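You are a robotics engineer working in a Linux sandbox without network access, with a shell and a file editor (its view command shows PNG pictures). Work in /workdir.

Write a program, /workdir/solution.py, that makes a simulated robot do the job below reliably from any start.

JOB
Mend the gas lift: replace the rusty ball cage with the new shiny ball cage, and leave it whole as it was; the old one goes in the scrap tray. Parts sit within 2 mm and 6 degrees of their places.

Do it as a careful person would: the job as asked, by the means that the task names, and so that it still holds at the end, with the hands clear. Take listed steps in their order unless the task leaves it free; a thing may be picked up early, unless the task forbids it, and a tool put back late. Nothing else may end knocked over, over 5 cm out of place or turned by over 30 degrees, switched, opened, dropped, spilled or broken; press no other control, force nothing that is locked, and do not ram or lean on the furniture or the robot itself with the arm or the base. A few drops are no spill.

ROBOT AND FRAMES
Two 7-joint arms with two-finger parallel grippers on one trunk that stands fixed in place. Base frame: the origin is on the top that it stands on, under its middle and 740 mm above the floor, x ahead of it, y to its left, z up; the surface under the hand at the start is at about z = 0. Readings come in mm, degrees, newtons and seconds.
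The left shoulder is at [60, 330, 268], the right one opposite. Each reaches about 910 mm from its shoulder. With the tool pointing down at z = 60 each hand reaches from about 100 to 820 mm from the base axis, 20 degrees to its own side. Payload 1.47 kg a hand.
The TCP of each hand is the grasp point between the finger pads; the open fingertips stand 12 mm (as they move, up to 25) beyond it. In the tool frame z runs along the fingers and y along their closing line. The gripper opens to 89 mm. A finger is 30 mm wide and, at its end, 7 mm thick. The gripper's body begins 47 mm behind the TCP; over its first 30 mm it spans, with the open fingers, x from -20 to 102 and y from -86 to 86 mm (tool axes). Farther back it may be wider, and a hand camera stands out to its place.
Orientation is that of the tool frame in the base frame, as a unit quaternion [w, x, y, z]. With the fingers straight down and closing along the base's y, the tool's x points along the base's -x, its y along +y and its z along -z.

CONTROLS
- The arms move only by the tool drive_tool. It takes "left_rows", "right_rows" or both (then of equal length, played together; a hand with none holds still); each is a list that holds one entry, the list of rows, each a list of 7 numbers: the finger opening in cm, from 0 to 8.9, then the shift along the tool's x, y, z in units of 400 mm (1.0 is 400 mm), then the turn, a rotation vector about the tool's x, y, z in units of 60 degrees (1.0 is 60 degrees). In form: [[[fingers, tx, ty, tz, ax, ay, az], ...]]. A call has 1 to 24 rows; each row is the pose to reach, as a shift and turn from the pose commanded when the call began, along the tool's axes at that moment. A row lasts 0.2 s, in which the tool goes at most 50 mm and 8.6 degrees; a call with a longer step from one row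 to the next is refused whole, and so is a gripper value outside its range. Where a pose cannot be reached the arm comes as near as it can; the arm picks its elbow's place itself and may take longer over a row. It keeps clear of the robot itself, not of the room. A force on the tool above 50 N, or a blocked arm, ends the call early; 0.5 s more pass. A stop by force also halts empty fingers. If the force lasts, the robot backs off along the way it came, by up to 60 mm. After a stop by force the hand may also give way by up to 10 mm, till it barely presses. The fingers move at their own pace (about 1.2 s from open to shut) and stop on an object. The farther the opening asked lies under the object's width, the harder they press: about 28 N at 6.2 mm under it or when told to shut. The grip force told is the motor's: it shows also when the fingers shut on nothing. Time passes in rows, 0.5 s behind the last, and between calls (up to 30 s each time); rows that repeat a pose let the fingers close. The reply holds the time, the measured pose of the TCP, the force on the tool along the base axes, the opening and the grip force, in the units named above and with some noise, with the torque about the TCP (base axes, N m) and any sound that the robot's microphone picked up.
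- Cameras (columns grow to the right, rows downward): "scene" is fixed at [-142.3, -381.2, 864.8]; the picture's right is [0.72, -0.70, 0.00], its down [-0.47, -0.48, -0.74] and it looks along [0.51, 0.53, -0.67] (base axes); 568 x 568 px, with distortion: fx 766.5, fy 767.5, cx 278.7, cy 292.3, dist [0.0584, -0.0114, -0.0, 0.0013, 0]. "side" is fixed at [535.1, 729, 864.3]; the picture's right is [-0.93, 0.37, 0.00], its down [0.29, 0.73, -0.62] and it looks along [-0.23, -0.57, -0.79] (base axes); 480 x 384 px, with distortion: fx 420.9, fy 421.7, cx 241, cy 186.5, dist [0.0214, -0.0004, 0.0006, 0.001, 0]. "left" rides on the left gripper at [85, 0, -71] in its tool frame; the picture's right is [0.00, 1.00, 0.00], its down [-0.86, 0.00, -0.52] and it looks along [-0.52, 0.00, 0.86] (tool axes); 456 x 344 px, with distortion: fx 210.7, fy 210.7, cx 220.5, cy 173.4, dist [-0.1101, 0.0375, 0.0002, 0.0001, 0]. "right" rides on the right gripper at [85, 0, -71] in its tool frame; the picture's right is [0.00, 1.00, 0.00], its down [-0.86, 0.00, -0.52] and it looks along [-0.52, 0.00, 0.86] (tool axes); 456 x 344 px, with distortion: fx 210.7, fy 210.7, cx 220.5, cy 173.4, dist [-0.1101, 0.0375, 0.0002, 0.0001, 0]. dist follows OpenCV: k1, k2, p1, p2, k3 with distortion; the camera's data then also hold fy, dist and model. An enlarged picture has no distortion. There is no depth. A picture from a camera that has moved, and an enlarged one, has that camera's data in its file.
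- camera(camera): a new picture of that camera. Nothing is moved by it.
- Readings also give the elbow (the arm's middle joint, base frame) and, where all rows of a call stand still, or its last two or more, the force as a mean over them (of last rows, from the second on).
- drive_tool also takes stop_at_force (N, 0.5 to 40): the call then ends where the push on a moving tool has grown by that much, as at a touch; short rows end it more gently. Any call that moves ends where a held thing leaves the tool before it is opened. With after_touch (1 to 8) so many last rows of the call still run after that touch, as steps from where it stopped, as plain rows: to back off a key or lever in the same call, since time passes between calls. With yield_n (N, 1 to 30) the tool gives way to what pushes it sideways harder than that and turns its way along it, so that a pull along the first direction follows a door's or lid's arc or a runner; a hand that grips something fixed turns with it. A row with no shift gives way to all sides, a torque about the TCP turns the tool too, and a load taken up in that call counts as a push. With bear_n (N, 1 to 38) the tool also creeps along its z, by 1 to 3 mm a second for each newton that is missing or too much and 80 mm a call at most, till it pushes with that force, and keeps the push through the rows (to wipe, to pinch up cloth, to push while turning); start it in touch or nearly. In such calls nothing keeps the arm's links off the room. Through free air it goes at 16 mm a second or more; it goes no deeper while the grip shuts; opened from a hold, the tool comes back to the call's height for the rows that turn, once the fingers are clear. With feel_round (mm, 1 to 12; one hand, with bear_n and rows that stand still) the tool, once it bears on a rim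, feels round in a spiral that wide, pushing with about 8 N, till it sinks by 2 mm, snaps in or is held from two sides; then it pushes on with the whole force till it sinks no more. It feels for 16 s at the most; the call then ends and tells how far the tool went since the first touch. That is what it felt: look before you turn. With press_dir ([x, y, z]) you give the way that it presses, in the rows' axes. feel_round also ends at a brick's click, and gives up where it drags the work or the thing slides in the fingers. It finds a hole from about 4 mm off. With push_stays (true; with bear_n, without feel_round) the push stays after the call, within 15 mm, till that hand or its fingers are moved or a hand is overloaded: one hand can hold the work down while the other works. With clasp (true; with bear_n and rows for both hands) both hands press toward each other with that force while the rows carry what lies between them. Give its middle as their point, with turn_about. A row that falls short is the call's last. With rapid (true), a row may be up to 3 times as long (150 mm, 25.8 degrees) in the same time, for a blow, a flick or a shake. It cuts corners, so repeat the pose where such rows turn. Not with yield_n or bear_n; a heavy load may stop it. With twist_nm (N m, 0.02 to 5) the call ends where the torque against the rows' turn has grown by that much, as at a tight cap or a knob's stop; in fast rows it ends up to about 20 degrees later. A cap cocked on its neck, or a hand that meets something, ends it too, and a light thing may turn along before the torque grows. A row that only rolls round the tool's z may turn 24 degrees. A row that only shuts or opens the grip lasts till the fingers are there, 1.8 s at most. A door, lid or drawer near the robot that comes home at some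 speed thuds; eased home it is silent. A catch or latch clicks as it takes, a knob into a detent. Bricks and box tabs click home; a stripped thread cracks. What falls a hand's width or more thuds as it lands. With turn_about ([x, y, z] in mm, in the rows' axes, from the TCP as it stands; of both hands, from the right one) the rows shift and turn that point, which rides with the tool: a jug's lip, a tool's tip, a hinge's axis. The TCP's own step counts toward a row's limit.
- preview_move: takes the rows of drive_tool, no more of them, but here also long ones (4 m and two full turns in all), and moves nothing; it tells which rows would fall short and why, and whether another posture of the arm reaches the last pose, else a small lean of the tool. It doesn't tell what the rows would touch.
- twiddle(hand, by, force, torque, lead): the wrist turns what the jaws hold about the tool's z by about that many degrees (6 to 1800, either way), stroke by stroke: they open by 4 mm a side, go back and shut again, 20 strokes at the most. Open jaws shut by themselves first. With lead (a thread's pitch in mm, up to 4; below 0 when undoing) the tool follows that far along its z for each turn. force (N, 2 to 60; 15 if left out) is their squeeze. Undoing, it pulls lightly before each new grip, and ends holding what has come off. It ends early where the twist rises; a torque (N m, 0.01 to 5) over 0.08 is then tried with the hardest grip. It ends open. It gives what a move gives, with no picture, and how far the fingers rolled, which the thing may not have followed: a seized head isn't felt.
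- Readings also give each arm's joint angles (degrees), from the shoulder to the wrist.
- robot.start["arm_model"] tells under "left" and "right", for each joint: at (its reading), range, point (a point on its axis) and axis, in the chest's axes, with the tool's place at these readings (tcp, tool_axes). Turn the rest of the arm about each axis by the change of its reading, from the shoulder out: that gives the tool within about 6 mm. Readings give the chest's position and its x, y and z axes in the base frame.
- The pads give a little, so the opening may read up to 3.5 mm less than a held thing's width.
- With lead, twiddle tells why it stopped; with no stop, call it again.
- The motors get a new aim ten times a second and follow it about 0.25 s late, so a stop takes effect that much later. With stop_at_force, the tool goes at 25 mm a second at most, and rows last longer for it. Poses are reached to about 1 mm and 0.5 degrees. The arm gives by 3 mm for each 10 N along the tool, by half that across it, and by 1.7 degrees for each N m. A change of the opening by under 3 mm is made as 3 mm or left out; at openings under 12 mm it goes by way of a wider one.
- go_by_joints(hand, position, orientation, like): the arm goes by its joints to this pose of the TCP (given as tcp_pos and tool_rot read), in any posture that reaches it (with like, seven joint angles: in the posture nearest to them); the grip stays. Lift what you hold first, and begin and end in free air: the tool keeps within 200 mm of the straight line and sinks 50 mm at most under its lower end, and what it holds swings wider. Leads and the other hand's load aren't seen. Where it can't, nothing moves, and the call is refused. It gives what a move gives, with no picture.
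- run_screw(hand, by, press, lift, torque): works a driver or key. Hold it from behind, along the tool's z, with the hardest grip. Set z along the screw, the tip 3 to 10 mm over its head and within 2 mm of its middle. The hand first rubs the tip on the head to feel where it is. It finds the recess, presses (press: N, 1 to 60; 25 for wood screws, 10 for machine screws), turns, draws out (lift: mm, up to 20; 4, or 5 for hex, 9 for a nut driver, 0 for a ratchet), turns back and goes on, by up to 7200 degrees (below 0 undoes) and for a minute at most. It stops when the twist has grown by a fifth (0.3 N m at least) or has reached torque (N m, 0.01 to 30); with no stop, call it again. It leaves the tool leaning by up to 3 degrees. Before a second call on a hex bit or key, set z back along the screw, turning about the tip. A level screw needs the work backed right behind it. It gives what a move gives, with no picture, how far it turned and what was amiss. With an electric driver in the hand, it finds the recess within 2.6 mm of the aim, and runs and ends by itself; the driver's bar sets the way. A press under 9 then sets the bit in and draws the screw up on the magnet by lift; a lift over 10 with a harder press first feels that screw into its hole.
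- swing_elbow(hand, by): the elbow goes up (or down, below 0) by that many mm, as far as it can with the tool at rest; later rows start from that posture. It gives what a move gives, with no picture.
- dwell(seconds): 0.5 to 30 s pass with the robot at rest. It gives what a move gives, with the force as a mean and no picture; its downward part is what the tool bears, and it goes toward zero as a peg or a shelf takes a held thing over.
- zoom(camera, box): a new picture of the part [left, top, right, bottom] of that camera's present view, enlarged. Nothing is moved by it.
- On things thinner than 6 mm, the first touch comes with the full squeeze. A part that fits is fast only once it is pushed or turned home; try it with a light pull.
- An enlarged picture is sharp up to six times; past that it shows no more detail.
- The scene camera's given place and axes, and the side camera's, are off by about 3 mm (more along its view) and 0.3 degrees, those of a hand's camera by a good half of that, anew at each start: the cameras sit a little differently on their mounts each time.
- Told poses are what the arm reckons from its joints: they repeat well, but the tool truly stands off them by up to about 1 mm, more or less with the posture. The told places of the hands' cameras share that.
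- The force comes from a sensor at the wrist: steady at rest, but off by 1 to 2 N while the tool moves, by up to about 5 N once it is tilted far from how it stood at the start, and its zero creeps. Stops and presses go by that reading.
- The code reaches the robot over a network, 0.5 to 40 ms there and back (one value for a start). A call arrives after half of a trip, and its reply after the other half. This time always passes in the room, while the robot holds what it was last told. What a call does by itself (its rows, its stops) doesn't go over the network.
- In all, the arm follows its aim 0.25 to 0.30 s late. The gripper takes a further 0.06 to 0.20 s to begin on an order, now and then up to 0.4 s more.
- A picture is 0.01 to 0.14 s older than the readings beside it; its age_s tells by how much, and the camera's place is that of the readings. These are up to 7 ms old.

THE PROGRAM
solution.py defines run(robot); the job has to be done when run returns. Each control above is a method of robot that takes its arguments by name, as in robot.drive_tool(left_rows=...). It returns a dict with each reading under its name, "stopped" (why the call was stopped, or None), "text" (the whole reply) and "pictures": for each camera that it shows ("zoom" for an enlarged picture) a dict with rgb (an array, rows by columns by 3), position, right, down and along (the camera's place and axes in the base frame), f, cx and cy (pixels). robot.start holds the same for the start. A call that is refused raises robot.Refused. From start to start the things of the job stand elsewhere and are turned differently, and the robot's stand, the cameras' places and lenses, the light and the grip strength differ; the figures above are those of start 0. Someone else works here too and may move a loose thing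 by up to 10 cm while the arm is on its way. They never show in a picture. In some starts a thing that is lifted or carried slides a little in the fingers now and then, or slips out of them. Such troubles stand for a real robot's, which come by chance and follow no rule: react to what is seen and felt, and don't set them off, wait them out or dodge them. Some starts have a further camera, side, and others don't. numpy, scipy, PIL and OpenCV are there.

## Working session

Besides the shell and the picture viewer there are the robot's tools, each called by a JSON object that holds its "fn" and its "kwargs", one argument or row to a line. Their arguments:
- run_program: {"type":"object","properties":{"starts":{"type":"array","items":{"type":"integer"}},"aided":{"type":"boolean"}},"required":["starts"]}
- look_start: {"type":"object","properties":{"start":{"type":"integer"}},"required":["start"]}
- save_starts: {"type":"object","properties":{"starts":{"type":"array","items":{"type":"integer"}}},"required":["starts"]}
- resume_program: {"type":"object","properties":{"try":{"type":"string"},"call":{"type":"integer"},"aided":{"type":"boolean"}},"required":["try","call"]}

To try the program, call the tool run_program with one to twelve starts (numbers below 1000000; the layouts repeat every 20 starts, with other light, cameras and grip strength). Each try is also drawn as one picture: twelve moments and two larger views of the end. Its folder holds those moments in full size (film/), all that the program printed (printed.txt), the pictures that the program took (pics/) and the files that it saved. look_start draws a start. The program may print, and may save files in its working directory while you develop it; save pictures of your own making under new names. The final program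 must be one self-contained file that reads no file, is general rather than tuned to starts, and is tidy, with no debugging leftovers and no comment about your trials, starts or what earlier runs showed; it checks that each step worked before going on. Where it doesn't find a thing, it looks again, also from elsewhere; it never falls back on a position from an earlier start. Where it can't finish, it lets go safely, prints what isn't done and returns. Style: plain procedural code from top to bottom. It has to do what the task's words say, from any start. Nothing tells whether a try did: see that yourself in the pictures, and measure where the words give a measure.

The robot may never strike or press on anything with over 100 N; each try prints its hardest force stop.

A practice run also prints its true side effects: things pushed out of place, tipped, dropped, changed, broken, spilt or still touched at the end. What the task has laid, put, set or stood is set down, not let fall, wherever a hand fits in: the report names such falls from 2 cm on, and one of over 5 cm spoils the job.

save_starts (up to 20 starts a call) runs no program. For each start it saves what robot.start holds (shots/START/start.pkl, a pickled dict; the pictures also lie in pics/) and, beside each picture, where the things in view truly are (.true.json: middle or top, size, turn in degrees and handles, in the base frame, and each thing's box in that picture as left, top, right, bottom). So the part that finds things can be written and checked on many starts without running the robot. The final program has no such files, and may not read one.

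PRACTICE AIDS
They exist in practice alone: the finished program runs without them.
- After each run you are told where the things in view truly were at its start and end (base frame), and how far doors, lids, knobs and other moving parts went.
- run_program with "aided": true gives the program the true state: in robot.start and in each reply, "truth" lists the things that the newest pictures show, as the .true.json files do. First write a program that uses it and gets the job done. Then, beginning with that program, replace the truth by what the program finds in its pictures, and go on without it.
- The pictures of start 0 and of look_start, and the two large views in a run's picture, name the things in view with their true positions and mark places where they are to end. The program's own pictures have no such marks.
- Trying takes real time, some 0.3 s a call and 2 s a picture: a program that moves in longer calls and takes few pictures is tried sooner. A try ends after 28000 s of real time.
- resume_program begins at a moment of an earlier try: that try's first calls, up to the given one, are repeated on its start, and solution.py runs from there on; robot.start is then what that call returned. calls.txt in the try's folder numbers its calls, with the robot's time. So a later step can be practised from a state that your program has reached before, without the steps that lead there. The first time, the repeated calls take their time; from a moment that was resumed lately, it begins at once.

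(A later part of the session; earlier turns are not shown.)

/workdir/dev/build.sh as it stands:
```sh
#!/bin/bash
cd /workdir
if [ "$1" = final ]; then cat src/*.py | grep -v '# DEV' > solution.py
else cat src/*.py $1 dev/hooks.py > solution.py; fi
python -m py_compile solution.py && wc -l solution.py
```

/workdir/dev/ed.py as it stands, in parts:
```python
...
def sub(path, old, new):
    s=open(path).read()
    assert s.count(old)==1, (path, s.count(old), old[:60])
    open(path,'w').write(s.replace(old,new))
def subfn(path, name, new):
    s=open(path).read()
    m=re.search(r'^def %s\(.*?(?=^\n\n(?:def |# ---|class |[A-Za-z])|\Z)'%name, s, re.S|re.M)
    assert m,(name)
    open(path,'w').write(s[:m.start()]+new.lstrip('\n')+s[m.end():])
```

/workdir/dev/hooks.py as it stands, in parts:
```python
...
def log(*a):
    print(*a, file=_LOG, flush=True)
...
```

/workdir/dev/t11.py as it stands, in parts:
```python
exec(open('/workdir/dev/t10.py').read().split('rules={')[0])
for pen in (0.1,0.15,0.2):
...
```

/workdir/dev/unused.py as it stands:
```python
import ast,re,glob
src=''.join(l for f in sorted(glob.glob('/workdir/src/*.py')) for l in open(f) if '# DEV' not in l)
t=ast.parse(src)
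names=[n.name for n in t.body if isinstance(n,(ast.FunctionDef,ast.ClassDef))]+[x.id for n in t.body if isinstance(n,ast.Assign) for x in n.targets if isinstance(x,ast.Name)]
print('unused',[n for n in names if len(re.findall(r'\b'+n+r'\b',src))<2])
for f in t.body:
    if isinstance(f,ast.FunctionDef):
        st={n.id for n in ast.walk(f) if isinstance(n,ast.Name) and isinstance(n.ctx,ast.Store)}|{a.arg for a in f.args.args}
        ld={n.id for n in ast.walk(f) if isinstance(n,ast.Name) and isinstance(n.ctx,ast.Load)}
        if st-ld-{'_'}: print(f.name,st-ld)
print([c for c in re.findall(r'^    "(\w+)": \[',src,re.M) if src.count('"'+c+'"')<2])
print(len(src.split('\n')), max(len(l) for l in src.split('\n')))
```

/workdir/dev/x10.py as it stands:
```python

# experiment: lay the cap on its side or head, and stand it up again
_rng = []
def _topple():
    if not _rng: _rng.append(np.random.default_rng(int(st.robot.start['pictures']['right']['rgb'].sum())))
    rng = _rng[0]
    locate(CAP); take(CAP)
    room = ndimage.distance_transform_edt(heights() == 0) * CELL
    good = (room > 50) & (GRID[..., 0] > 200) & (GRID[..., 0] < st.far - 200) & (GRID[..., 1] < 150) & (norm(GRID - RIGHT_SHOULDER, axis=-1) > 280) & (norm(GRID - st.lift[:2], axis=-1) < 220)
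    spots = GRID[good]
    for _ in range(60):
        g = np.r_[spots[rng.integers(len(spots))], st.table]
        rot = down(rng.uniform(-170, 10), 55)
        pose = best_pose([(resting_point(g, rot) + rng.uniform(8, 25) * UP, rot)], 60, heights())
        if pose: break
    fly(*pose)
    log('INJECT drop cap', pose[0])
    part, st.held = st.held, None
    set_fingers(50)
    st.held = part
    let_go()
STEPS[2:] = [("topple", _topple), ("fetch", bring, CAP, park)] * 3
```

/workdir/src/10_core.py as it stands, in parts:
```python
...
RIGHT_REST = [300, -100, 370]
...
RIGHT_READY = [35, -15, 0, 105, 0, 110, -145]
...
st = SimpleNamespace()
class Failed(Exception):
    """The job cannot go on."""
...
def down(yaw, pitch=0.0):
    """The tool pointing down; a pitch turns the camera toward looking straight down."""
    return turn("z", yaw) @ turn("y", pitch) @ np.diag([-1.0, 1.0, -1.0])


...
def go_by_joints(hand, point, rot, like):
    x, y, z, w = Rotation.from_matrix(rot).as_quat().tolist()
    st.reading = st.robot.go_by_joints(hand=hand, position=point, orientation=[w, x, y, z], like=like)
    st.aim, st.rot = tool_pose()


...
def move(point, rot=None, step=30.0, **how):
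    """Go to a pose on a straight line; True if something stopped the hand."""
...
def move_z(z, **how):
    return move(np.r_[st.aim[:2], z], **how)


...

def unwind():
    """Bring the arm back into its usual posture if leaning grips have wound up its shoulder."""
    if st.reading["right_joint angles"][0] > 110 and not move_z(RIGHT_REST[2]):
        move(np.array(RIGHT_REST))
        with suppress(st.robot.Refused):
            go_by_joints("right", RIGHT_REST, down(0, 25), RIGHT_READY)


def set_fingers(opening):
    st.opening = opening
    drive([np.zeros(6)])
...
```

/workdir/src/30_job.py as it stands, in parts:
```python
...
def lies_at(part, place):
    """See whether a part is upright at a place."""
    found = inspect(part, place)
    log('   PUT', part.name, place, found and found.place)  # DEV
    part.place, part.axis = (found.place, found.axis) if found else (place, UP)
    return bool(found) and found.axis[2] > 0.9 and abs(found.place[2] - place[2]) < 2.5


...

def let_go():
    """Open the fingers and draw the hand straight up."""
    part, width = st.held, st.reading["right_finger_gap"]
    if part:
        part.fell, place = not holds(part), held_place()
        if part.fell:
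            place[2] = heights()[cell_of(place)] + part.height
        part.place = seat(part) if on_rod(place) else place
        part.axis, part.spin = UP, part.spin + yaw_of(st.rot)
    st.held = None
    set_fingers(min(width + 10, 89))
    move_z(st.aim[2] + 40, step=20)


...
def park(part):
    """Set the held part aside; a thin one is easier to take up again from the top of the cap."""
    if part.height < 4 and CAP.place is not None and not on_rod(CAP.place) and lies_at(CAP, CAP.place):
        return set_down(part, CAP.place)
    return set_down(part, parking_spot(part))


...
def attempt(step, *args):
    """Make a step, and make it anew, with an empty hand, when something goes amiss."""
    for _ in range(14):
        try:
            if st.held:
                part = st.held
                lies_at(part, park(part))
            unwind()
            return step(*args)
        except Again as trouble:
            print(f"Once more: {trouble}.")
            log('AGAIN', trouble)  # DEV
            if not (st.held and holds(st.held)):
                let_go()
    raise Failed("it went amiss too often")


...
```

{"fn": "run_program", "kwargs": {
  "starts": [273,280,281,282,283,284,285,290,295,298],
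  "aided": true
}}

```text
start 273: the program ran to its end; ended at 488 s after 440 calls; force stops 0; side effects: none; picture: runs/057_start273/film.png
truly, at the start (base frame, mm): shiny ball cage middle [305.0, -30.0, 25.0], turned -90.0 degrees; lift tube middle [375.0, 100.0, 107.0], turned -90.0 degrees; end washer middle [375.0, 100.0, 171.0], turned -90.0 degrees; retaining cap middle [375.0, 100.0, 183.0], turned -90.0 degrees; scrap tray top [240.0, -183.0, 4.0], turned -87.0 degrees; leaflet middle [621.0, 59.0, 133.0], turned -95.0 degrees; scrap tray middle [240.0, -183.0, 13.0], turned -87.0 degrees
truly, at the end (base frame, mm): shiny ball cage middle [305.0, -30.0, 25.0], turned -90.0 degrees; lift tube middle [375.0, 100.0, 107.0], turned -90.0 degrees; end washer middle [375.0, 100.0, 171.0], turned -90.0 degrees; retaining cap middle [471.0, 152.0, 9.0], turned 147.0 degrees; scrap tray top [240.0, -183.0, 4.0], turned -87.0 degrees; leaflet middle [621.0, 59.0, 133.0], turned -95.0 degrees; scrap tray middle [240.0, -183.0, 13.0], turned -87.0 degrees
Once more: the cap has to be stood up first.
Once more: the cap has to be stood up first.
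Once more: the hand was held up on its way.
Once more: the cap has to be stood up first.
Once more: the cap has to be stood up first.
Once more: the cap has to be stood up first.
Once more: the cap has to be stood up first.
Done.

start 280: the program ran to its end; ended at 426 s after 383 calls; force stops 0; side effects: none; picture: runs/057_start280/film.png
truly, at the start (base frame, mm): shiny ball cage middle [305.0, 20.0, 25.0], turned -90.0 degrees; lift tube middle [375.0, 150.0, 107.0], turned -90.0 degrees; end washer middle [375.0, 150.0, 171.0], turned -90.0 degrees; retaining cap middle [375.0, 150.0, 183.0], turned -90.0 degrees; scrap tray top [425.0, -164.0, 4.0], turned -92.0 degrees; leaflet middle [638.0, 270.0, 133.0], turned -97.0 degrees; scrap tray middle [425.0, -164.0, 13.0], turned -92.0 degrees
truly, at the end (base frame, mm): shiny ball cage middle [305.0, 20.0, 25.0], turned -90.0 degrees; lift tube middle [375.0, 150.0, 107.0], turned -90.0 degrees; end washer middle [375.0, 150.0, 171.0], turned -90.0 degrees; retaining cap middle [211.0, 170.0, 9.0], turned -173.0 degrees; scrap tray top [425.0, -164.0, 4.0], turned -92.0 degrees; scrap tray middle [425.0, -164.0, 13.0], turned -92.0 degrees; leaflet middle [638.0, 270.0, 133.0], turned -97.0 degrees
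Once more: the cap has to be stood up first.
Once more: the cap has to be stood up first.
Once more: the cap has to be stood up first.
Once more: the cap has to be stood up first.
Once more: the cap has to be stood up first.
Stopped: the cap was not found within reach. Not done: fetch.

start 281: the program ran to its end; ended at 480 s after 407 calls; force stops 0; side effects: none; picture: runs/057_start281/film.png
truly, at the start (base frame, mm): shiny ball cage middle [305.0, -30.0, 25.0], turned -90.0 degrees; lift tube middle [375.0, 100.0, 107.0], turned -90.0 degrees; end washer middle [375.0, 100.0, 171.0], turned -90.0 degrees; retaining cap middle [375.0, 100.0, 183.0], turned -90.0 degrees; scrap tray top [238.0, -118.0, 4.0], turned 93.0 degrees; leaflet middle [570.0, 86.0, 133.0], turned -75.0 degrees
truly, at the end (base frame, mm): shiny ball cage middle [305.0, -30.0, 25.0], turned -90.0 degrees; lift tube middle [375.0, 100.0, 107.0], turned -90.0 degrees; end washer middle [375.0, 100.0, 171.0], turned -90.0 degrees; retaining cap middle [270.0, 102.0, 9.0], turned 33.0 degrees; scrap tray top [238.0, -118.0, 4.0], turned 93.0 degrees; scrap tray middle [238.0, -118.0, 13.0], turned 93.0 degrees; leaflet middle [570.0, 86.0, 133.0], turned -75.0 degrees
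Once more: the cap has to be stood up first.
Once more: the cap has to be stood up first.
Once more: the cap has to be stood up first.
Once more: the cap has to be stood up first.
Done.

start 282: the program ran to its end; ended at 478 s after 413 calls; force stops 0; side effects: none; picture: runs/057_start282/film.png
truly, at the start (base frame, mm): shiny ball cage middle [205.0, -80.0, 25.0], turned -90.0 degrees; lift tube middle [275.0, 50.0, 107.0], turned -90.0 degrees; end washer middle [275.0, 50.0, 171.0], turned -90.0 degrees; retaining cap middle [275.0, 50.0, 183.0], turned -90.0 degrees; scrap tray top [247.0, -244.0, 4.0], turned -66.0 degrees; leaflet middle [536.0, 104.0, 133.0], turned -83.0 degrees
truly, at the end (base frame, mm): shiny ball cage middle [205.0, -80.0, 25.0], turned -90.0 degrees; lift tube middle [275.0, 50.0, 107.0], turned -90.0 degrees; end washer middle [275.0, 50.0, 171.0], turned -90.0 degrees; retaining cap middle [351.0, -20.0, 9.0], turned 49.0 degrees; scrap tray top [247.0, -244.0, 4.0], turned -66.0 degrees; leaflet middle [536.0, 104.0, 133.0], turned -83.0 degrees; scrap tray middle [247.0, -244.0, 13.0], turned -66.0 degrees; pen pot middle [595.0, 540.0, 49.0], turned -90.0 degrees; sticky notes middle [565.0, -400.0, 5.0], turned -98.0 degrees
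Once more: the cap has to be stood up first.
Once more: the cap has to be stood up first.
Once more: the cap has to be stood up first.
Once more: the cap has to be stood up first.
Once more: the cap has to be stood up first.
Done.

start 283: the program ran to its end; ended at 710 s after 572 calls; force stops 0; side effects: none; picture: runs/057_start283/film.png
truly, at the start (base frame, mm): shiny ball cage middle [305.0, -130.0, 25.0], turned -90.0 degrees; lift tube middle [375.0, 0.0, 107.0], turned -90.0 degrees; end washer middle [375.0, 0.0, 171.0], turned -90.0 degrees; retaining cap middle [375.0, 0.0, 183.0], turned -90.0 degrees; scrap tray top [345.0, -252.0, 4.0], turned -85.0 degrees; leaflet middle [627.0, 5.0, 133.0], turned -75.0 degrees; scrap tray middle [345.0, -252.0, 13.0], turned -85.0 degrees
truly, at the end (base frame, mm): shiny ball cage middle [305.0, -130.0, 25.0], turned -90.0 degrees; lift tube middle [375.0, 0.0, 107.0], turned -90.0 degrees; end washer middle [375.0, 0.0, 171.0], turned -90.0 degrees; retaining cap middle [400.0, -99.0, 9.0], turned -172.0 degrees; scrap tray top [345.0, -252.0, 4.0], turned -85.0 degrees; scrap tray middle [345.0, -252.0, 13.0], turned -85.0 degrees; leaflet middle [627.0, 5.0, 133.0], turned -75.0 degrees; sticky notes middle [665.0, -450.0, 5.0], turned -98.0 degrees
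Once more: the cap has to be stood up first.
Once more: the cap has to be stood up first.
Once more: the cap has to be stood up first.
Once more: the cap has to be stood up first.
Once more: the cap has to be stood up first.
Once more: the cap has to be stood up first.
Once more: the cap has to be stood up first.
Once more: the cap has to be stood up first.
Done.

start 284: the program ran to its end; ended at 542 s after 442 calls; force stops 0; side effects: none; picture: runs/057_start284/film.png
truly, at the start (base frame, mm): shiny ball cage middle [305.0, -180.0, 25.0], turned -90.0 degrees; lift tube middle [375.0, -50.0, 107.0], turned -90.0 degrees; end washer middle [375.0, -50.0, 171.0], turned -90.0 degrees; retaining cap middle [375.0, -50.0, 183.0], turned -90.0 degrees; scrap tray top [265.0, -317.0, 4.0], turned -75.0 degrees; scrap tray middle [265.0, -317.0, 13.0], turned -75.0 degrees; leaflet middle [568.0, 60.0, 133.0], turned -87.0 degrees
truly, at the end (base frame, mm): shiny ball cage middle [305.0, -180.0, 25.0], turned -90.0 degrees; lift tube middle [375.0, -50.0, 107.0], turned -90.0 degrees; end washer middle [375.0, -50.0, 171.0], turned -90.0 degrees; retaining cap middle [269.0, -21.0, 9.0], turned -58.0 degrees; scrap tray top [265.0, -317.0, 4.0], turned -75.0 degrees; leaflet middle [568.0, 60.0, 133.0], turned -87.0 degrees; scrap tray middle [265.0, -317.0, 13.0], turned -75.0 degrees
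Once more: the cap has to be stood up first.
Once more: the cap is not where it was put.
Once more: the cap has to be stood up first.
Once more: the cap has to be stood up first.
Once more: the hand was held up on its way.
Once more: the cap has to be stood up first.
Once more: the cap has to be stood up first.
Done.

start 285: the program ran to its end; ended at 560 s after 446 calls; force stops 0; side effects: none; picture: runs/057_start285/film.png
truly, at the start (base frame, mm): shiny ball cage middle [305.0, -130.0, 25.0], turned -90.0 degrees; lift tube middle [375.0, 0.0, 107.0], turned -90.0 degrees; end washer middle [375.0, 0.0, 171.0], turned -90.0 degrees; retaining cap middle [375.0, 0.0, 183.0], turned -90.0 degrees; scrap tray top [481.0, -171.0, 4.0], turned -94.0 degrees; leaflet middle [556.0, 127.0, 133.0], turned -93.0 degrees
truly, at the end (base frame, mm): shiny ball cage middle [305.0, -130.0, 25.0], turned -90.0 degrees; lift tube middle [375.0, 0.0, 107.0], turned -90.0 degrees; end washer middle [375.0, 0.0, 171.0], turned -90.0 degrees; retaining cap middle [259.0, -41.0, 9.0], turned -1.0 degrees; scrap tray top [481.0, -171.0, 4.0], turned -94.0 degrees; scrap tray middle [481.0, -171.0, 13.0], turned -94.0 degrees; leaflet middle [556.0, 127.0, 133.0], turned -93.0 degrees
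Once more: the cap has to be stood up first.
Once more: the cap has to be stood up first.
Once more: the cap lay in a tight place.
Once more: the cap lay in a tight place.
Once more: the cap lay in a tight place.
Once more: the cap has to be stood up first.
Done.

start 290: the program ran to its end; ended at 462 s after 400 calls; force stops 0; side effects: none; picture: runs/057_start290/film.png
truly, at the start (base frame, mm): shiny ball cage middle [205.0, 70.0, 25.0], turned -90.0 degrees; lift tube middle [275.0, 200.0, 107.0], turned -90.0 degrees; end washer middle [275.0, 200.0, 171.0], turned -90.0 degrees; retaining cap middle [275.0, 200.0, 183.0], turned -90.0 degrees; scrap tray top [175.0, -66.0, 4.0], turned -118.0 degrees; leaflet middle [535.0, 210.0, 133.0], turned -81.0 degrees; scrap tray middle [175.0, -66.0, 13.0], turned -118.0 degrees
truly, at the end (base frame, mm): shiny ball cage middle [205.0, 70.0, 25.0], turned -90.0 degrees; lift tube middle [275.0, 200.0, 107.0], turned -90.0 degrees; end washer middle [275.0, 200.0, 171.0], turned -90.0 degrees; retaining cap middle [364.0, 100.0, 9.0], turned 111.0 degrees; scrap tray top [175.0, -66.0, 4.0], turned -118.0 degrees; leaflet middle [535.0, 210.0, 133.0], turned -81.0 degrees; scrap tray middle [175.0, -66.0, 13.0], turned -118.0 degrees; sticky notes middle [565.0, -250.0, 5.0], turned -98.0 degrees
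Once more: the cap has to be stood up first.
Once more: the cap has to be stood up first.
Once more: the cap has to be stood up first.
Once more: the cap has to be stood up first.
Once more: the cap has to be stood up first.
Done.

start 295: the program ran to its end; ended at 359 s after 468 calls; force stops 0; side effects: none; picture: runs/057_start295/film.png
truly, at the start (base frame, mm): shiny ball cage middle [105.0, 70.0, 25.0], turned -90.0 degrees; lift tube middle [175.0, 200.0, 107.0], turned -90.0 degrees; end washer middle [175.0, 200.0, 171.0], turned -90.0 degrees; retaining cap middle [175.0, 200.0, 183.0], turned -90.0 degrees; scrap tray top [137.0, -79.0, 4.0], turned -80.0 degrees; leaflet middle [435.0, 214.0, 133.0], turned -83.0 degrees; pen pot middle [495.0, 690.0, 49.0], turned -90.0 degrees
truly, at the end (base frame, mm): shiny ball cage middle [105.0, 70.0, 25.0], turned -90.0 degrees; lift tube middle [175.0, 200.0, 107.0], turned -90.0 degrees; end washer middle [175.0, 200.0, 171.0], turned -90.0 degrees; retaining cap middle [287.0, 20.0, 9.0], turned 173.0 degrees; scrap tray top [137.0, -79.0, 4.0], turned -80.0 degrees; scrap tray middle [137.0, -79.0, 13.0], turned -80.0 degrees; leaflet middle [435.0, 214.0, 133.0], turned -83.0 degrees; sticky notes middle [465.0, -250.0, 5.0], turned -98.0 degrees
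Once more: the cap has to be stood up first.
Once more: the cap has to be stood up first.
Once more: the cap has to be stood up first.
Once more: the cap has to be stood up first.
Once more: the hand was held up on its way.
Stopped: there is no room for the cap. Not done: fetch, topple, fetch.

start 298: the program ran to its end; ended at 310 s after 270 calls; force stops 0; side effects: none; picture: runs/057_start298/film.png
truly, at the start (base frame, mm): shiny ball cage middle [255.0, -80.0, 25.0], turned -90.0 degrees; lift tube middle [325.0, 50.0, 107.0], turned -90.0 degrees; end washer middle [325.0, 50.0, 171.0], turned -90.0 degrees; retaining cap middle [325.0, 50.0, 183.0], turned -90.0 degrees; scrap tray top [426.0, -216.0, 4.0], turned -117.0 degrees; leaflet middle [481.0, 162.0, 133.0], turned -89.0 degrees
truly, at the end (base frame, mm): shiny ball cage middle [255.0, -80.0, 25.0], turned -90.0 degrees; lift tube middle [325.0, 50.0, 107.0], turned -90.0 degrees; end washer middle [325.0, 50.0, 171.0], turned -90.0 degrees; retaining cap middle [180.0, 19.0, 9.0], turned 87.0 degrees; scrap tray top [426.0, -216.0, 4.0], turned -117.0 degrees; leaflet middle [481.0, 162.0, 133.0], turned -89.0 degrees; scrap tray middle [426.0, -216.0, 13.0], turned -117.0 degrees
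Once more: the cap has to be stood up first.
Once more: the cap has to be stood up first.
Once more: the cap lay in a tight place.
Once more: the cap has to be stood up first.
Stopped: the cap was not found within reach. Not done: fetch, topple, fetch.
```

```bash
cd /workdir; for s in 280 298; do L=runs/057_start$s/log.txt; echo "== $s"; n=$(grep -n "AGAIN" $L | tail -1 | cut -d: -f1); tail -n +$n $L | grep -E "FIT|PUT|preview|let_go>set_f|unwind|REFUSED" | sed -E 's/attempt>//; s/F=\[[^]]*\]//; s/ +/ /g; s/right hand would fall short//' | cut -c1-150 | uniq -f1 | head -14; done; L=runs/057_start295/log.txt; echo == 295; grep -B3 "AGAIN the hand was held" $L | sed -E 's/attempt>//; s/ +/ /g' | cut -c1-200; grep preview $L | tail -2 | cut -c1-200;  grep -c unwind runs/057_*/log.txt | tr '\n' ' '
```

```text
== 280
 FIT p060 cap guess=[210.14 157.8 51.58] got=[209.74 158.54 47.94] axis=[-0. 0.99 -0.1 ] sharp=0.78 col=1.00
#361 [403.7] park>set_down>let_go>set_fingers>drive r p=[210.4, 126.8, 26.2] ypr=[-90.1 55. -0.1] g=30.0/0.1 J=[ 49 41 7 149 -30 -60 -10]
 FIT p061 cap guess=[210. 150. 16.9] got=[213.95 149.58 15.53] axis=[0. 0. 1.] sharp=0.12 col=0.00
 FIT p061 cap guess=[219. 150. 8.9] got=[210.7 143.12 11.04] axis=[-0.01 -1. 0. ] sharp=0.49 col=0.00
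 FIT p061 cap guess=[210. 150. -1.1] got=[215.05 149.54 -6.86] axis=[ 0. 0. -1.] sharp=0.16 col=0.00
 PUT cap [210. 150. 16.9] None
 FIT p062 cap guess=[210. 150. 16.9] got=[205.78 149.92 16.67] axis=[0. 0. 1.] sharp=0.18 col=0.00
 FIT p062 cap guess=[219. 150. 8.9] got=[211.52 143.03 9.13] axis=[-0.01 -1. 0. ] sharp=0.48 col=0.00
 FIT p062 cap guess=[210. 150. -1.1] got=[209.33 149.63 0.37] axis=[ 0. 0. -1.] sharp=0.14 col=0.00
 FIT p063 cap guess=[210. 150. 16.9] got=[197.15 166.47 31.44] axis=[0. 0. 1.] sharp=0.47 col=0.82
 FIT p063 cap guess=[219. 150. 8.9] got=[224.17 142.38 -17.76] axis=[-0.01 -1. 0. ] sharp=0.58 col=0.00
 FIT p063 cap guess=[210. 150. -1.1] got=[204.38 168.59 -2.89] axis=[ 0. 0. -1.] sharp=0.46 col=0.52
 FIT p064 cap guess=[210. 150. 16.9] got=[207.72 166.01 1.74] axis=[0. 0. 1.] sharp=0.46 col=1.00
 FIT p064 cap guess=[219. 150. 8.9] got=[196.53 163.31 11.35] axis=[-0.92 -0.4 0. ] sharp=0.44 col=0.43
== 298
 FIT p047 cap guess=[180.02 58.75 46.2 ] got=[179.64 59.22 46.74] axis=[ 0. 1. -0.09] sharp=0.73 col=1.00
#248 [289.4] park>set_down>let_go>set_fingers>drive r p=[181.4, 27.4, 28.4] ypr=[-90.3 54.9 -0.3] g=29.6/0.1 J=[ -48 83 58 156 -161 25 54]
 FIT p048 cap guess=[180. 50. 16.6] got=[185.39 46.72 16.44] axis=[0. 0. 1.] sharp=0.04 col=0.00
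 FIT p048 cap guess=[189. 50. 8.6] got=[181.43 36.68 8.43] axis=[-0.26 -0.97 0. ] sharp=0.12 col=0.00
 FIT p048 cap guess=[180. 50. -1.4] got=[174.35 51.71 -0.71] axis=[ 0. 0. -1.] sharp=0.04 col=0.00
 PUT cap [180. 50. 16.6] None
 FIT p049 cap guess=[180. 50. 16.6] got=[185.89 46.57 15.9 ] axis=[0. 0. 1.] sharp=0.06 col=0.00
 FIT p049 cap guess=[189. 50. 8.6] got=[187.1 53.66 9.5 ] axis=[0.26 0.96 0. ] sharp=0.16 col=0.00
 FIT p049 cap guess=[180. 50. -1.4] got=[182.94 47.27 0.3 ] axis=[ 0. 0. -1.] sharp=0.04 col=0.00
 FIT p050 cap guess=[180. 50. 16.6] got=[190.12 34.65 10.95] axis=[0. 0. 1.] sharp=0.16 col=0.00
 FIT p050 cap guess=[189. 50. 8.6] got=[191.89 42.6 -7.68] axis=[0.28 0.96 0. ] sharp=0.28 col=0.00
 FIT p050 cap guess=[180. 50. -1.4] got=[177.86 39.17 13.58] axis=[ 0. 0. -1.] sharp=0.13 col=0.00
 FIT p051 cap guess=[180. 50. 16.6] got=[162.38 27.76 -3.13] axis=[0. 0. 1.] sharp=0.16 col=0.00
 FIT p051 cap guess=[189. 50. 8.6] got=[168.61 44.61 23.37] axis=[-0.75 0.67 0. ] sharp=0.50 col=0.00
== 295
#299 preview right hand would fall short: row 1, 2 (row 1: joint 6, 7 at its end (1 is at the shoulder); short by 59.0 mm and 86.0 degrees; another posture of the arm reaches the last pose)
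#300 preview right hand would fall short: row 1, 2 (row 1: joint 6, 7 at its end (1 is at the shoulder); short by 17.0 mm and 14.0 degrees; another posture of the arm reaches the last pose)
#302 [330.6] bring>locate>inspect>hover>fly>fly>drive r p=[270.3, 7.0, 229.9] ypr=[-71.4 0.1 -0.2] F=[0.1, 0.1, 0.0] g=29.4/0.0 J=[ 4 63 103 105 120 -95 -175]
AGAIN the hand was held up on its way
#463   preview right hand would fall short: row 1, 2 (row 1: joint 6, 7 at its end (1 is at the shoulder); short by 118.0 mm and 57.0 degrees; another posture of the arm reaches the last pose)
#464   preview right hand would fall short: row 1, 2 (row 1: joint 6, 7 at its end (1 is at the shoulder); short by 121.0 mm and 53.0 degrees; another posture of the arm reaches the last pose)
runs/057_start273/log.txt:3 runs/057_start280/log.txt:3 runs/057_start281/log.txt:0 runs/057_start282/log.txt:0 runs/057_start283/log.txt:0 runs/057_start284/log.txt:3 runs/057_start285/log.txt:6 runs/057_start290/log.txt:0 runs/057_start295/log.txt:1 runs/057_start298/log.txt:0 
```

```bash
cd /workdir; python - <<'E'
import glob,re,numpy as np
A=[];B=[]
for d in sorted(glob.glob('runs/05[12456]*/log.txt')):
    T=open(d).read()
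    J=np.array([list(map(int,m.split())) for m in re.findall(r'let_go>move_z>drive r p=.*J=\[([^\]]*)\]',T)])
    if 'slipped' not in T and 'FAILED' not in T: A.append(J)
A=np.vstack(A); print(len(A),A.min(0),A.max(0))
for d in sorted(glob.glob('runs/057*/log.txt')):
    T=open(d).read()
    B+=[list(map(int,m.split())) for m in re.findall(r'let_go>move_z>drive r p=.*J=\[([^\]]*)\]',T)]
B=np.array(B); w=(np.abs(B[:,:6]-[35,-15,0,105,0,110])>[70,65,65,70,80,110]).any(1)
print(len(B),w.sum()); print(B[~w].min(0),B[~w].max(0))
E
for s in 280 298; do L=runs/057_start$s/log.txt; n=$(grep -n "AGAIN" $L | tail -1 | cut -d: -f1); tail -n +$n $L | grep -E "FIT.*sharp=(0\.[6-9]|1\.).*col=(0\.[4-9]|1\.)|pic p.*(survey|search>inspect)" | sed -E 's/attempt>//; s/ +/ /g' | cut -c1-130 | tail -n 9;  tail -n +$n $L | grep -c preview; done
```

```text
485 [ -74  -54  -24   72  -23   32 -162] [ 57  49 122 180  58  78   1]
122 70
[ -26  -24  -44   72  -49   31 -170] [ 77  50  53 160  74  93  65]
 FIT p060 cap guess=[210.14 157.8 51.58] got=[209.74 158.54 47.94] axis=[-0. 0.99 -0.1 ] sharp=0.78 col=1.00
6
 FIT p047 cap guess=[180.02 58.75 46.2 ] got=[179.64 59.22 46.74] axis=[ 0. 1. -0.09] sharp=0.73 col=1.00
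6
```

```bash
cd /workdir; python - <<'E'
import sys
sys.path.insert(0,'/workdir/dev')
from ed import *
subfn(C,'unwind','''def unwind():
    """Bring the arm back into its usual posture, high over the table, if it has strayed far from it."""
    strayed = np.abs(np.subtract(st.reading["right_joint angles"], RIGHT_READY))[:6] > (70, 65, 65, 70, 80, 110)
    if strayed.any():
        move_z(RIGHT_REST[2], stop_at_force=15)
        move(np.r_[RIGHT_REST[:2], st.aim[2]], stop_at_force=15)
        if st.aim[2] > 300:
            with suppress(st.robot.Refused):
                go_by_joints("right", RIGHT_REST, down(0, 25), RIGHT_READY)
''')
sub(C,'''        move_z(RIGHT_REST[2], stop_at_force=15)
        move(np.r_[RIGHT_REST[:2], st.aim[2]], stop_at_force=15)
        if st.aim[2] > 300:
            with''','''        move_z(RIGHT_REST[2])
        if st.aim[2] > 300:
            move(np.array(RIGHT_REST))
            with''')
sub(J,'''                part = st.held
                lies_at(part, park(part))
            unwind()
''','''                part, place = st.held, park(st.held)
                unwind()
                lies_at(part, place)
''')
sub(J,'''                let_go()
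    raise Failed("it went''','''                let_go()
                unwind()
    raise Failed("it went''')
E
grep -n -A12 "^def unwind" src/10_core.py; grep -A18 "^def attempt" src/30_job.py; dev/build.sh dev/x10.py
```

```text
206:def unwind():
207-    """Bring the arm back into its usual posture, high over the table, if it has strayed far from it."""
208-    strayed = np.abs(np.subtract(st.reading["right_joint angles"], RIGHT_READY))[:6] > (70, 65, 65, 70, 80, 110)
209-    if strayed.any():
210-        move_z(RIGHT_REST[2])
211-        if st.aim[2] > 300:
212-            move(np.array(RIGHT_REST))
213-            with suppress(st.robot.Refused):
214-                go_by_joints("right", RIGHT_REST, down(0, 25), RIGHT_READY)
215-
216-
217-def set_fingers(opening):
218-    st.opening = opening
def attempt(step, *args):
    """Make a step, and make it anew, with an empty hand, when something goes amiss."""
    for _ in range(14):
        try:
            if st.held:
                part, place = st.held, park(st.held)
                unwind()
                lies_at(part, place)
            return step(*args)
        except Again as trouble:
            print(f"Once more: {trouble}.")
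            log('AGAIN', trouble)  # DEV
            if not (st.held and holds(st.held)):
                let_go()
                unwind()
    raise Failed("it went amiss too often")


def prepare():
1346 solution.py
```

{"fn": "run_program", "kwargs": {
  "starts": [280,295,298,286,289,291,296,299],
  "aided": true
}}

```text
start 280: the program ran to its end; ended at 395 s after 328 calls; force stops 0; side effects: none; picture: runs/058_start280/film.png
truly, at the start (base frame, mm): shiny ball cage middle [305.0, 20.0, 25.0], turned -90.0 degrees; lift tube middle [375.0, 150.0, 107.0], turned -90.0 degrees; end washer middle [375.0, 150.0, 171.0], turned -90.0 degrees; retaining cap middle [375.0, 150.0, 183.0], turned -90.0 degrees; scrap tray top [425.0, -164.0, 4.0], turned -92.0 degrees; leaflet middle [638.0, 270.0, 133.0], turned -97.0 degrees; scrap tray middle [425.0, -164.0, 13.0], turned -92.0 degrees
truly, at the end (base frame, mm): shiny ball cage middle [305.0, 20.0, 25.0], turned -90.0 degrees; lift tube middle [375.0, 150.0, 107.0], turned -90.0 degrees; end washer middle [375.0, 150.0, 171.0], turned -90.0 degrees; retaining cap middle [269.0, 153.0, 9.0], turned 56.0 degrees; scrap tray top [425.0, -164.0, 4.0], turned -92.0 degrees; scrap tray middle [425.0, -164.0, 13.0], turned -92.0 degrees; leaflet middle [638.0, 270.0, 133.0], turned -97.0 degrees
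Once more: the cap has to be stood up first.
Once more: the cap has to be stood up first.
Once more: the cap has to be stood up first.
Done.

start 295: the program ran to its end; ended at 582 s after 470 calls; force stops 0; side effects: none; picture: runs/058_start295/film.png
truly, at the start (base frame, mm): shiny ball cage middle [105.0, 70.0, 25.0], turned -90.0 degrees; lift tube middle [175.0, 200.0, 107.0], turned -90.0 degrees; end washer middle [175.0, 200.0, 171.0], turned -90.0 degrees; retaining cap middle [175.0, 200.0, 183.0], turned -90.0 degrees; scrap tray top [137.0, -79.0, 4.0], turned -80.0 degrees; leaflet middle [435.0, 214.0, 133.0], turned -83.0 degrees; pen pot middle [495.0, 690.0, 49.0], turned -90.0 degrees
truly, at the end (base frame, mm): shiny ball cage middle [105.0, 70.0, 25.0], turned -90.0 degrees; lift tube middle [175.0, 200.0, 107.0], turned -90.0 degrees; end washer middle [175.0, 200.0, 171.0], turned -90.0 degrees; retaining cap middle [263.0, 100.0, 9.0], turned 153.0 degrees; scrap tray top [137.0, -79.0, 4.0], turned -80.0 degrees; leaflet middle [435.0, 214.0, 133.0], turned -83.0 degrees; scrap tray middle [137.0, -79.0, 13.0], turned -80.0 degrees; sticky notes middle [465.0, -250.0, 5.0], turned -98.0 degrees
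Once more: the cap has to be stood up first.
Once more: the cap has to be stood up first.
Once more: the cap has to be stood up first.
Once more: the cap has to be stood up first.
Once more: the cap has to be stood up first.
Once more: the cap has to be stood up first.
Done.

start 298: the program ran to its end; ended at 382 s after 348 calls; force stops 0; side effects: none; picture: runs/058_start298/film.png
truly, at the start (base frame, mm): shiny ball cage middle [255.0, -80.0, 25.0], turned -90.0 degrees; lift tube middle [325.0, 50.0, 107.0], turned -90.0 degrees; end washer middle [325.0, 50.0, 171.0], turned -90.0 degrees; retaining cap middle [325.0, 50.0, 183.0], turned -90.0 degrees; scrap tray top [426.0, -216.0, 4.0], turned -117.0 degrees; leaflet middle [481.0, 162.0, 133.0], turned -89.0 degrees
truly, at the end (base frame, mm): shiny ball cage middle [255.0, -80.0, 25.0], turned -90.0 degrees; lift tube middle [325.0, 50.0, 107.0], turned -90.0 degrees; end washer middle [325.0, 50.0, 171.0], turned -90.0 degrees; retaining cap middle [219.0, 89.0, 9.0], turned -23.0 degrees; scrap tray top [426.0, -216.0, 4.0], turned -117.0 degrees; leaflet middle [481.0, 162.0, 133.0], turned -89.0 degrees; scrap tray middle [426.0, -216.0, 13.0], turned -117.0 degrees
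Once more: the cap has to be stood up first.
Once more: the cap has to be stood up first.
Once more: the cap has to be stood up first.
Once more: the cap has to be stood up first.
Done.

start 286: the program ran to its end; ended at 482 s after 632 calls; force stops 0; side effects: none; picture: runs/058_start286/film.png
truly, at the start (base frame, mm): shiny ball cage middle [305.0, -130.0, 25.0], turned -90.0 degrees; lift tube middle [375.0, 0.0, 107.0], turned -90.0 degrees; end washer middle [375.0, 0.0, 171.0], turned -90.0 degrees; retaining cap middle [375.0, 0.0, 183.0], turned -90.0 degrees; scrap tray top [416.0, -157.0, 4.0], turned 28.0 degrees; scrap tray middle [416.0, -157.0, 13.0], turned 28.0 degrees
truly, at the end (base frame, mm): shiny ball cage middle [305.0, -130.0, 25.0], turned -90.0 degrees; lift tube middle [375.0, 0.0, 107.0], turned -90.0 degrees; end washer middle [375.0, 0.0, 171.0], turned -90.0 degrees; retaining cap middle [269.0, 39.0, 9.0], turned -97.0 degrees; scrap tray top [416.0, -157.0, 4.0], turned 28.0 degrees; scrap tray middle [416.0, -157.0, 13.0], turned 28.0 degrees; leaflet middle [644.0, 44.0, 133.0], turned -85.0 degrees
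Once more: the cap has to be stood up first.
Once more: the cap has to be stood up first.
Once more: the fingers met something above the cap.
Once more: the cap has to be stood up first.
Once more: the cap has to be stood up first.
Done.

start 289: the program ran to its end; ended at 533 s after 439 calls; force stops 0; side effects: none; picture: runs/058_start289/film.png
truly, at the start (base frame, mm): shiny ball cage middle [305.0, -130.0, 25.0], turned -90.0 degrees; lift tube middle [375.0, 0.0, 107.0], turned -90.0 degrees; end washer middle [375.0, 0.0, 171.0], turned -90.0 degrees; retaining cap middle [375.0, 0.0, 183.0], turned -90.0 degrees; scrap tray top [180.0, -41.0, 4.0], turned -23.0 degrees; leaflet middle [566.0, 82.0, 133.0], turned -95.0 degrees
truly, at the end (base frame, mm): shiny ball cage middle [305.0, -130.0, 25.0], turned -90.0 degrees; lift tube middle [375.0, 0.0, 107.0], turned -90.0 degrees; end washer middle [375.0, 0.0, 171.0], turned -90.0 degrees; retaining cap middle [331.0, 120.0, 9.0], turned -141.0 degrees; scrap tray top [180.0, -41.0, 4.0], turned -23.0 degrees; leaflet middle [566.0, 82.0, 133.0], turned -95.0 degrees; scrap tray middle [180.0, -41.0, 13.0], turned -23.0 degrees
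Once more: the cap has to be stood up first.
Once more: the cap has to be stood up first.
Once more: the cap has to be stood up first.
Once more: the cap has to be stood up first.
Once more: the cap has to be stood up first.
Done.

start 291: the program ran to its end; ended at 579 s after 469 calls; force stops 0; side effects: none; picture: runs/058_start291/film.png
truly, at the start (base frame, mm): shiny ball cage middle [255.0, -30.0, 25.0], turned -90.0 degrees; lift tube middle [325.0, 100.0, 107.0], turned -90.0 degrees; end washer middle [325.0, 100.0, 171.0], turned -90.0 degrees; retaining cap middle [325.0, 100.0, 183.0], turned -90.0 degrees; scrap tray top [300.0, -143.0, 4.0], turned -94.0 degrees; leaflet middle [610.0, 30.0, 133.0], turned -93.0 degrees; scrap tray middle [300.0, -143.0, 13.0], turned -94.0 degrees
truly, at the end (base frame, mm): shiny ball cage middle [255.0, -30.0, 25.0], turned -90.0 degrees; lift tube middle [325.0, 100.0, 107.0], turned -90.0 degrees; end washer middle [325.0, 100.0, 171.0], turned -90.0 degrees; retaining cap middle [403.0, 30.0, 9.0], turned -170.0 degrees; scrap tray top [300.0, -143.0, 4.0], turned -94.0 degrees; leaflet middle [610.0, 30.0, 133.0], turned -93.0 degrees; scrap tray middle [300.0, -143.0, 13.0], turned -94.0 degrees; sticky notes middle [615.0, -350.0, 5.0], turned -98.0 degrees
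Once more: the cap has to be stood up first.
Once more: the cap has to be stood up first.
Once more: the cap has to be stood up first.
Once more: the cap has to be stood up first.
Once more: the cap has to be stood up first.
Done.

start 296: the program ran to its end; ended at 311 s after 275 calls; force stops 0; side effects: none; picture: runs/058_start296/film.png
truly, at the start (base frame, mm): shiny ball cage middle [255.0, 20.0, 25.0], turned -90.0 degrees; lift tube middle [325.0, 150.0, 107.0], turned -90.0 degrees; end washer middle [325.0, 150.0, 171.0], turned -90.0 degrees; retaining cap middle [325.0, 150.0, 183.0], turned -90.0 degrees; scrap tray top [307.0, -127.0, 4.0], turned -119.0 degrees; leaflet middle [589.0, 111.0, 133.0], turned -101.0 degrees
truly, at the end (base frame, mm): shiny ball cage middle [255.0, 20.0, 25.0], turned -90.0 degrees; lift tube middle [325.0, 150.0, 107.0], turned -90.0 degrees; end washer middle [325.0, 150.0, 171.0], turned -90.0 degrees; retaining cap middle [220.0, 150.0, 9.0], turned -76.0 degrees; scrap tray top [307.0, -127.0, 4.0], turned -119.0 degrees; scrap tray middle [307.0, -127.0, 13.0], turned -119.0 degrees; leaflet middle [589.0, 111.0, 133.0], turned -101.0 degrees
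Once more: the cap has to be stood up first.
Once more: the cap has to be stood up first.
Once more: the hand was held up on its way.
Done.

start 299: the program ran to its end; ended at 432 s after 397 calls; force stops 0; side effects: none; picture: runs/058_start299/film.png
truly, at the start (base frame, mm): shiny ball cage middle [205.0, 70.0, 25.0], turned -90.0 degrees; lift tube middle [275.0, 200.0, 107.0], turned -90.0 degrees; end washer middle [275.0, 200.0, 171.0], turned -90.0 degrees; retaining cap middle [275.0, 200.0, 183.0], turned -90.0 degrees; scrap tray top [266.0, -63.0, 4.0], turned -99.0 degrees; leaflet middle [508.0, 150.0, 133.0], turned -88.0 degrees; scrap tray middle [266.0, -63.0, 13.0], turned -99.0 degrees
truly, at the end (base frame, mm): shiny ball cage middle [205.0, 70.0, 25.0], turned -90.0 degrees; lift tube middle [275.0, 200.0, 107.0], turned -90.0 degrees; end washer middle [275.0, 200.0, 171.0], turned -90.0 degrees; retaining cap middle [358.0, 99.0, 9.0], turned -16.0 degrees; scrap tray top [266.0, -63.0, 4.0], turned -99.0 degrees; leaflet middle [508.0, 150.0, 133.0], turned -88.0 degrees; scrap tray middle [266.0, -63.0, 13.0], turned -99.0 degrees; sticky notes middle [565.0, -250.0, 5.0], turned -98.0 degrees
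Once more: the cap has to be stood up first.
Once more: the cap has to be stood up first.
Once more: the cap has to be stood up first.
Once more: the cap has to be stood up first.
Once more: the cap has to be stood up first.
Once more: the cap has to be stood up first.
Done.
```

```bash
cd /workdir; cp -r src dev/src_v9; dev/build.sh final; python dev/unused.py; grep -nE "log\(|note\(|dump\(|DEV|truth|open\(|pickle" solution.py; awk 'length>115' solution.py | wc -l; python -m pyflakes solution.py 2>&1 | head; cp solution.py dev/final_v2.py; md5sum solution.py
```

```text
1253 solution.py
unused []
[]
1254 115
0
python3.13: No module named pyflakes
b947dd50e31b8eb718c7d3dafa928324  solution.py
```

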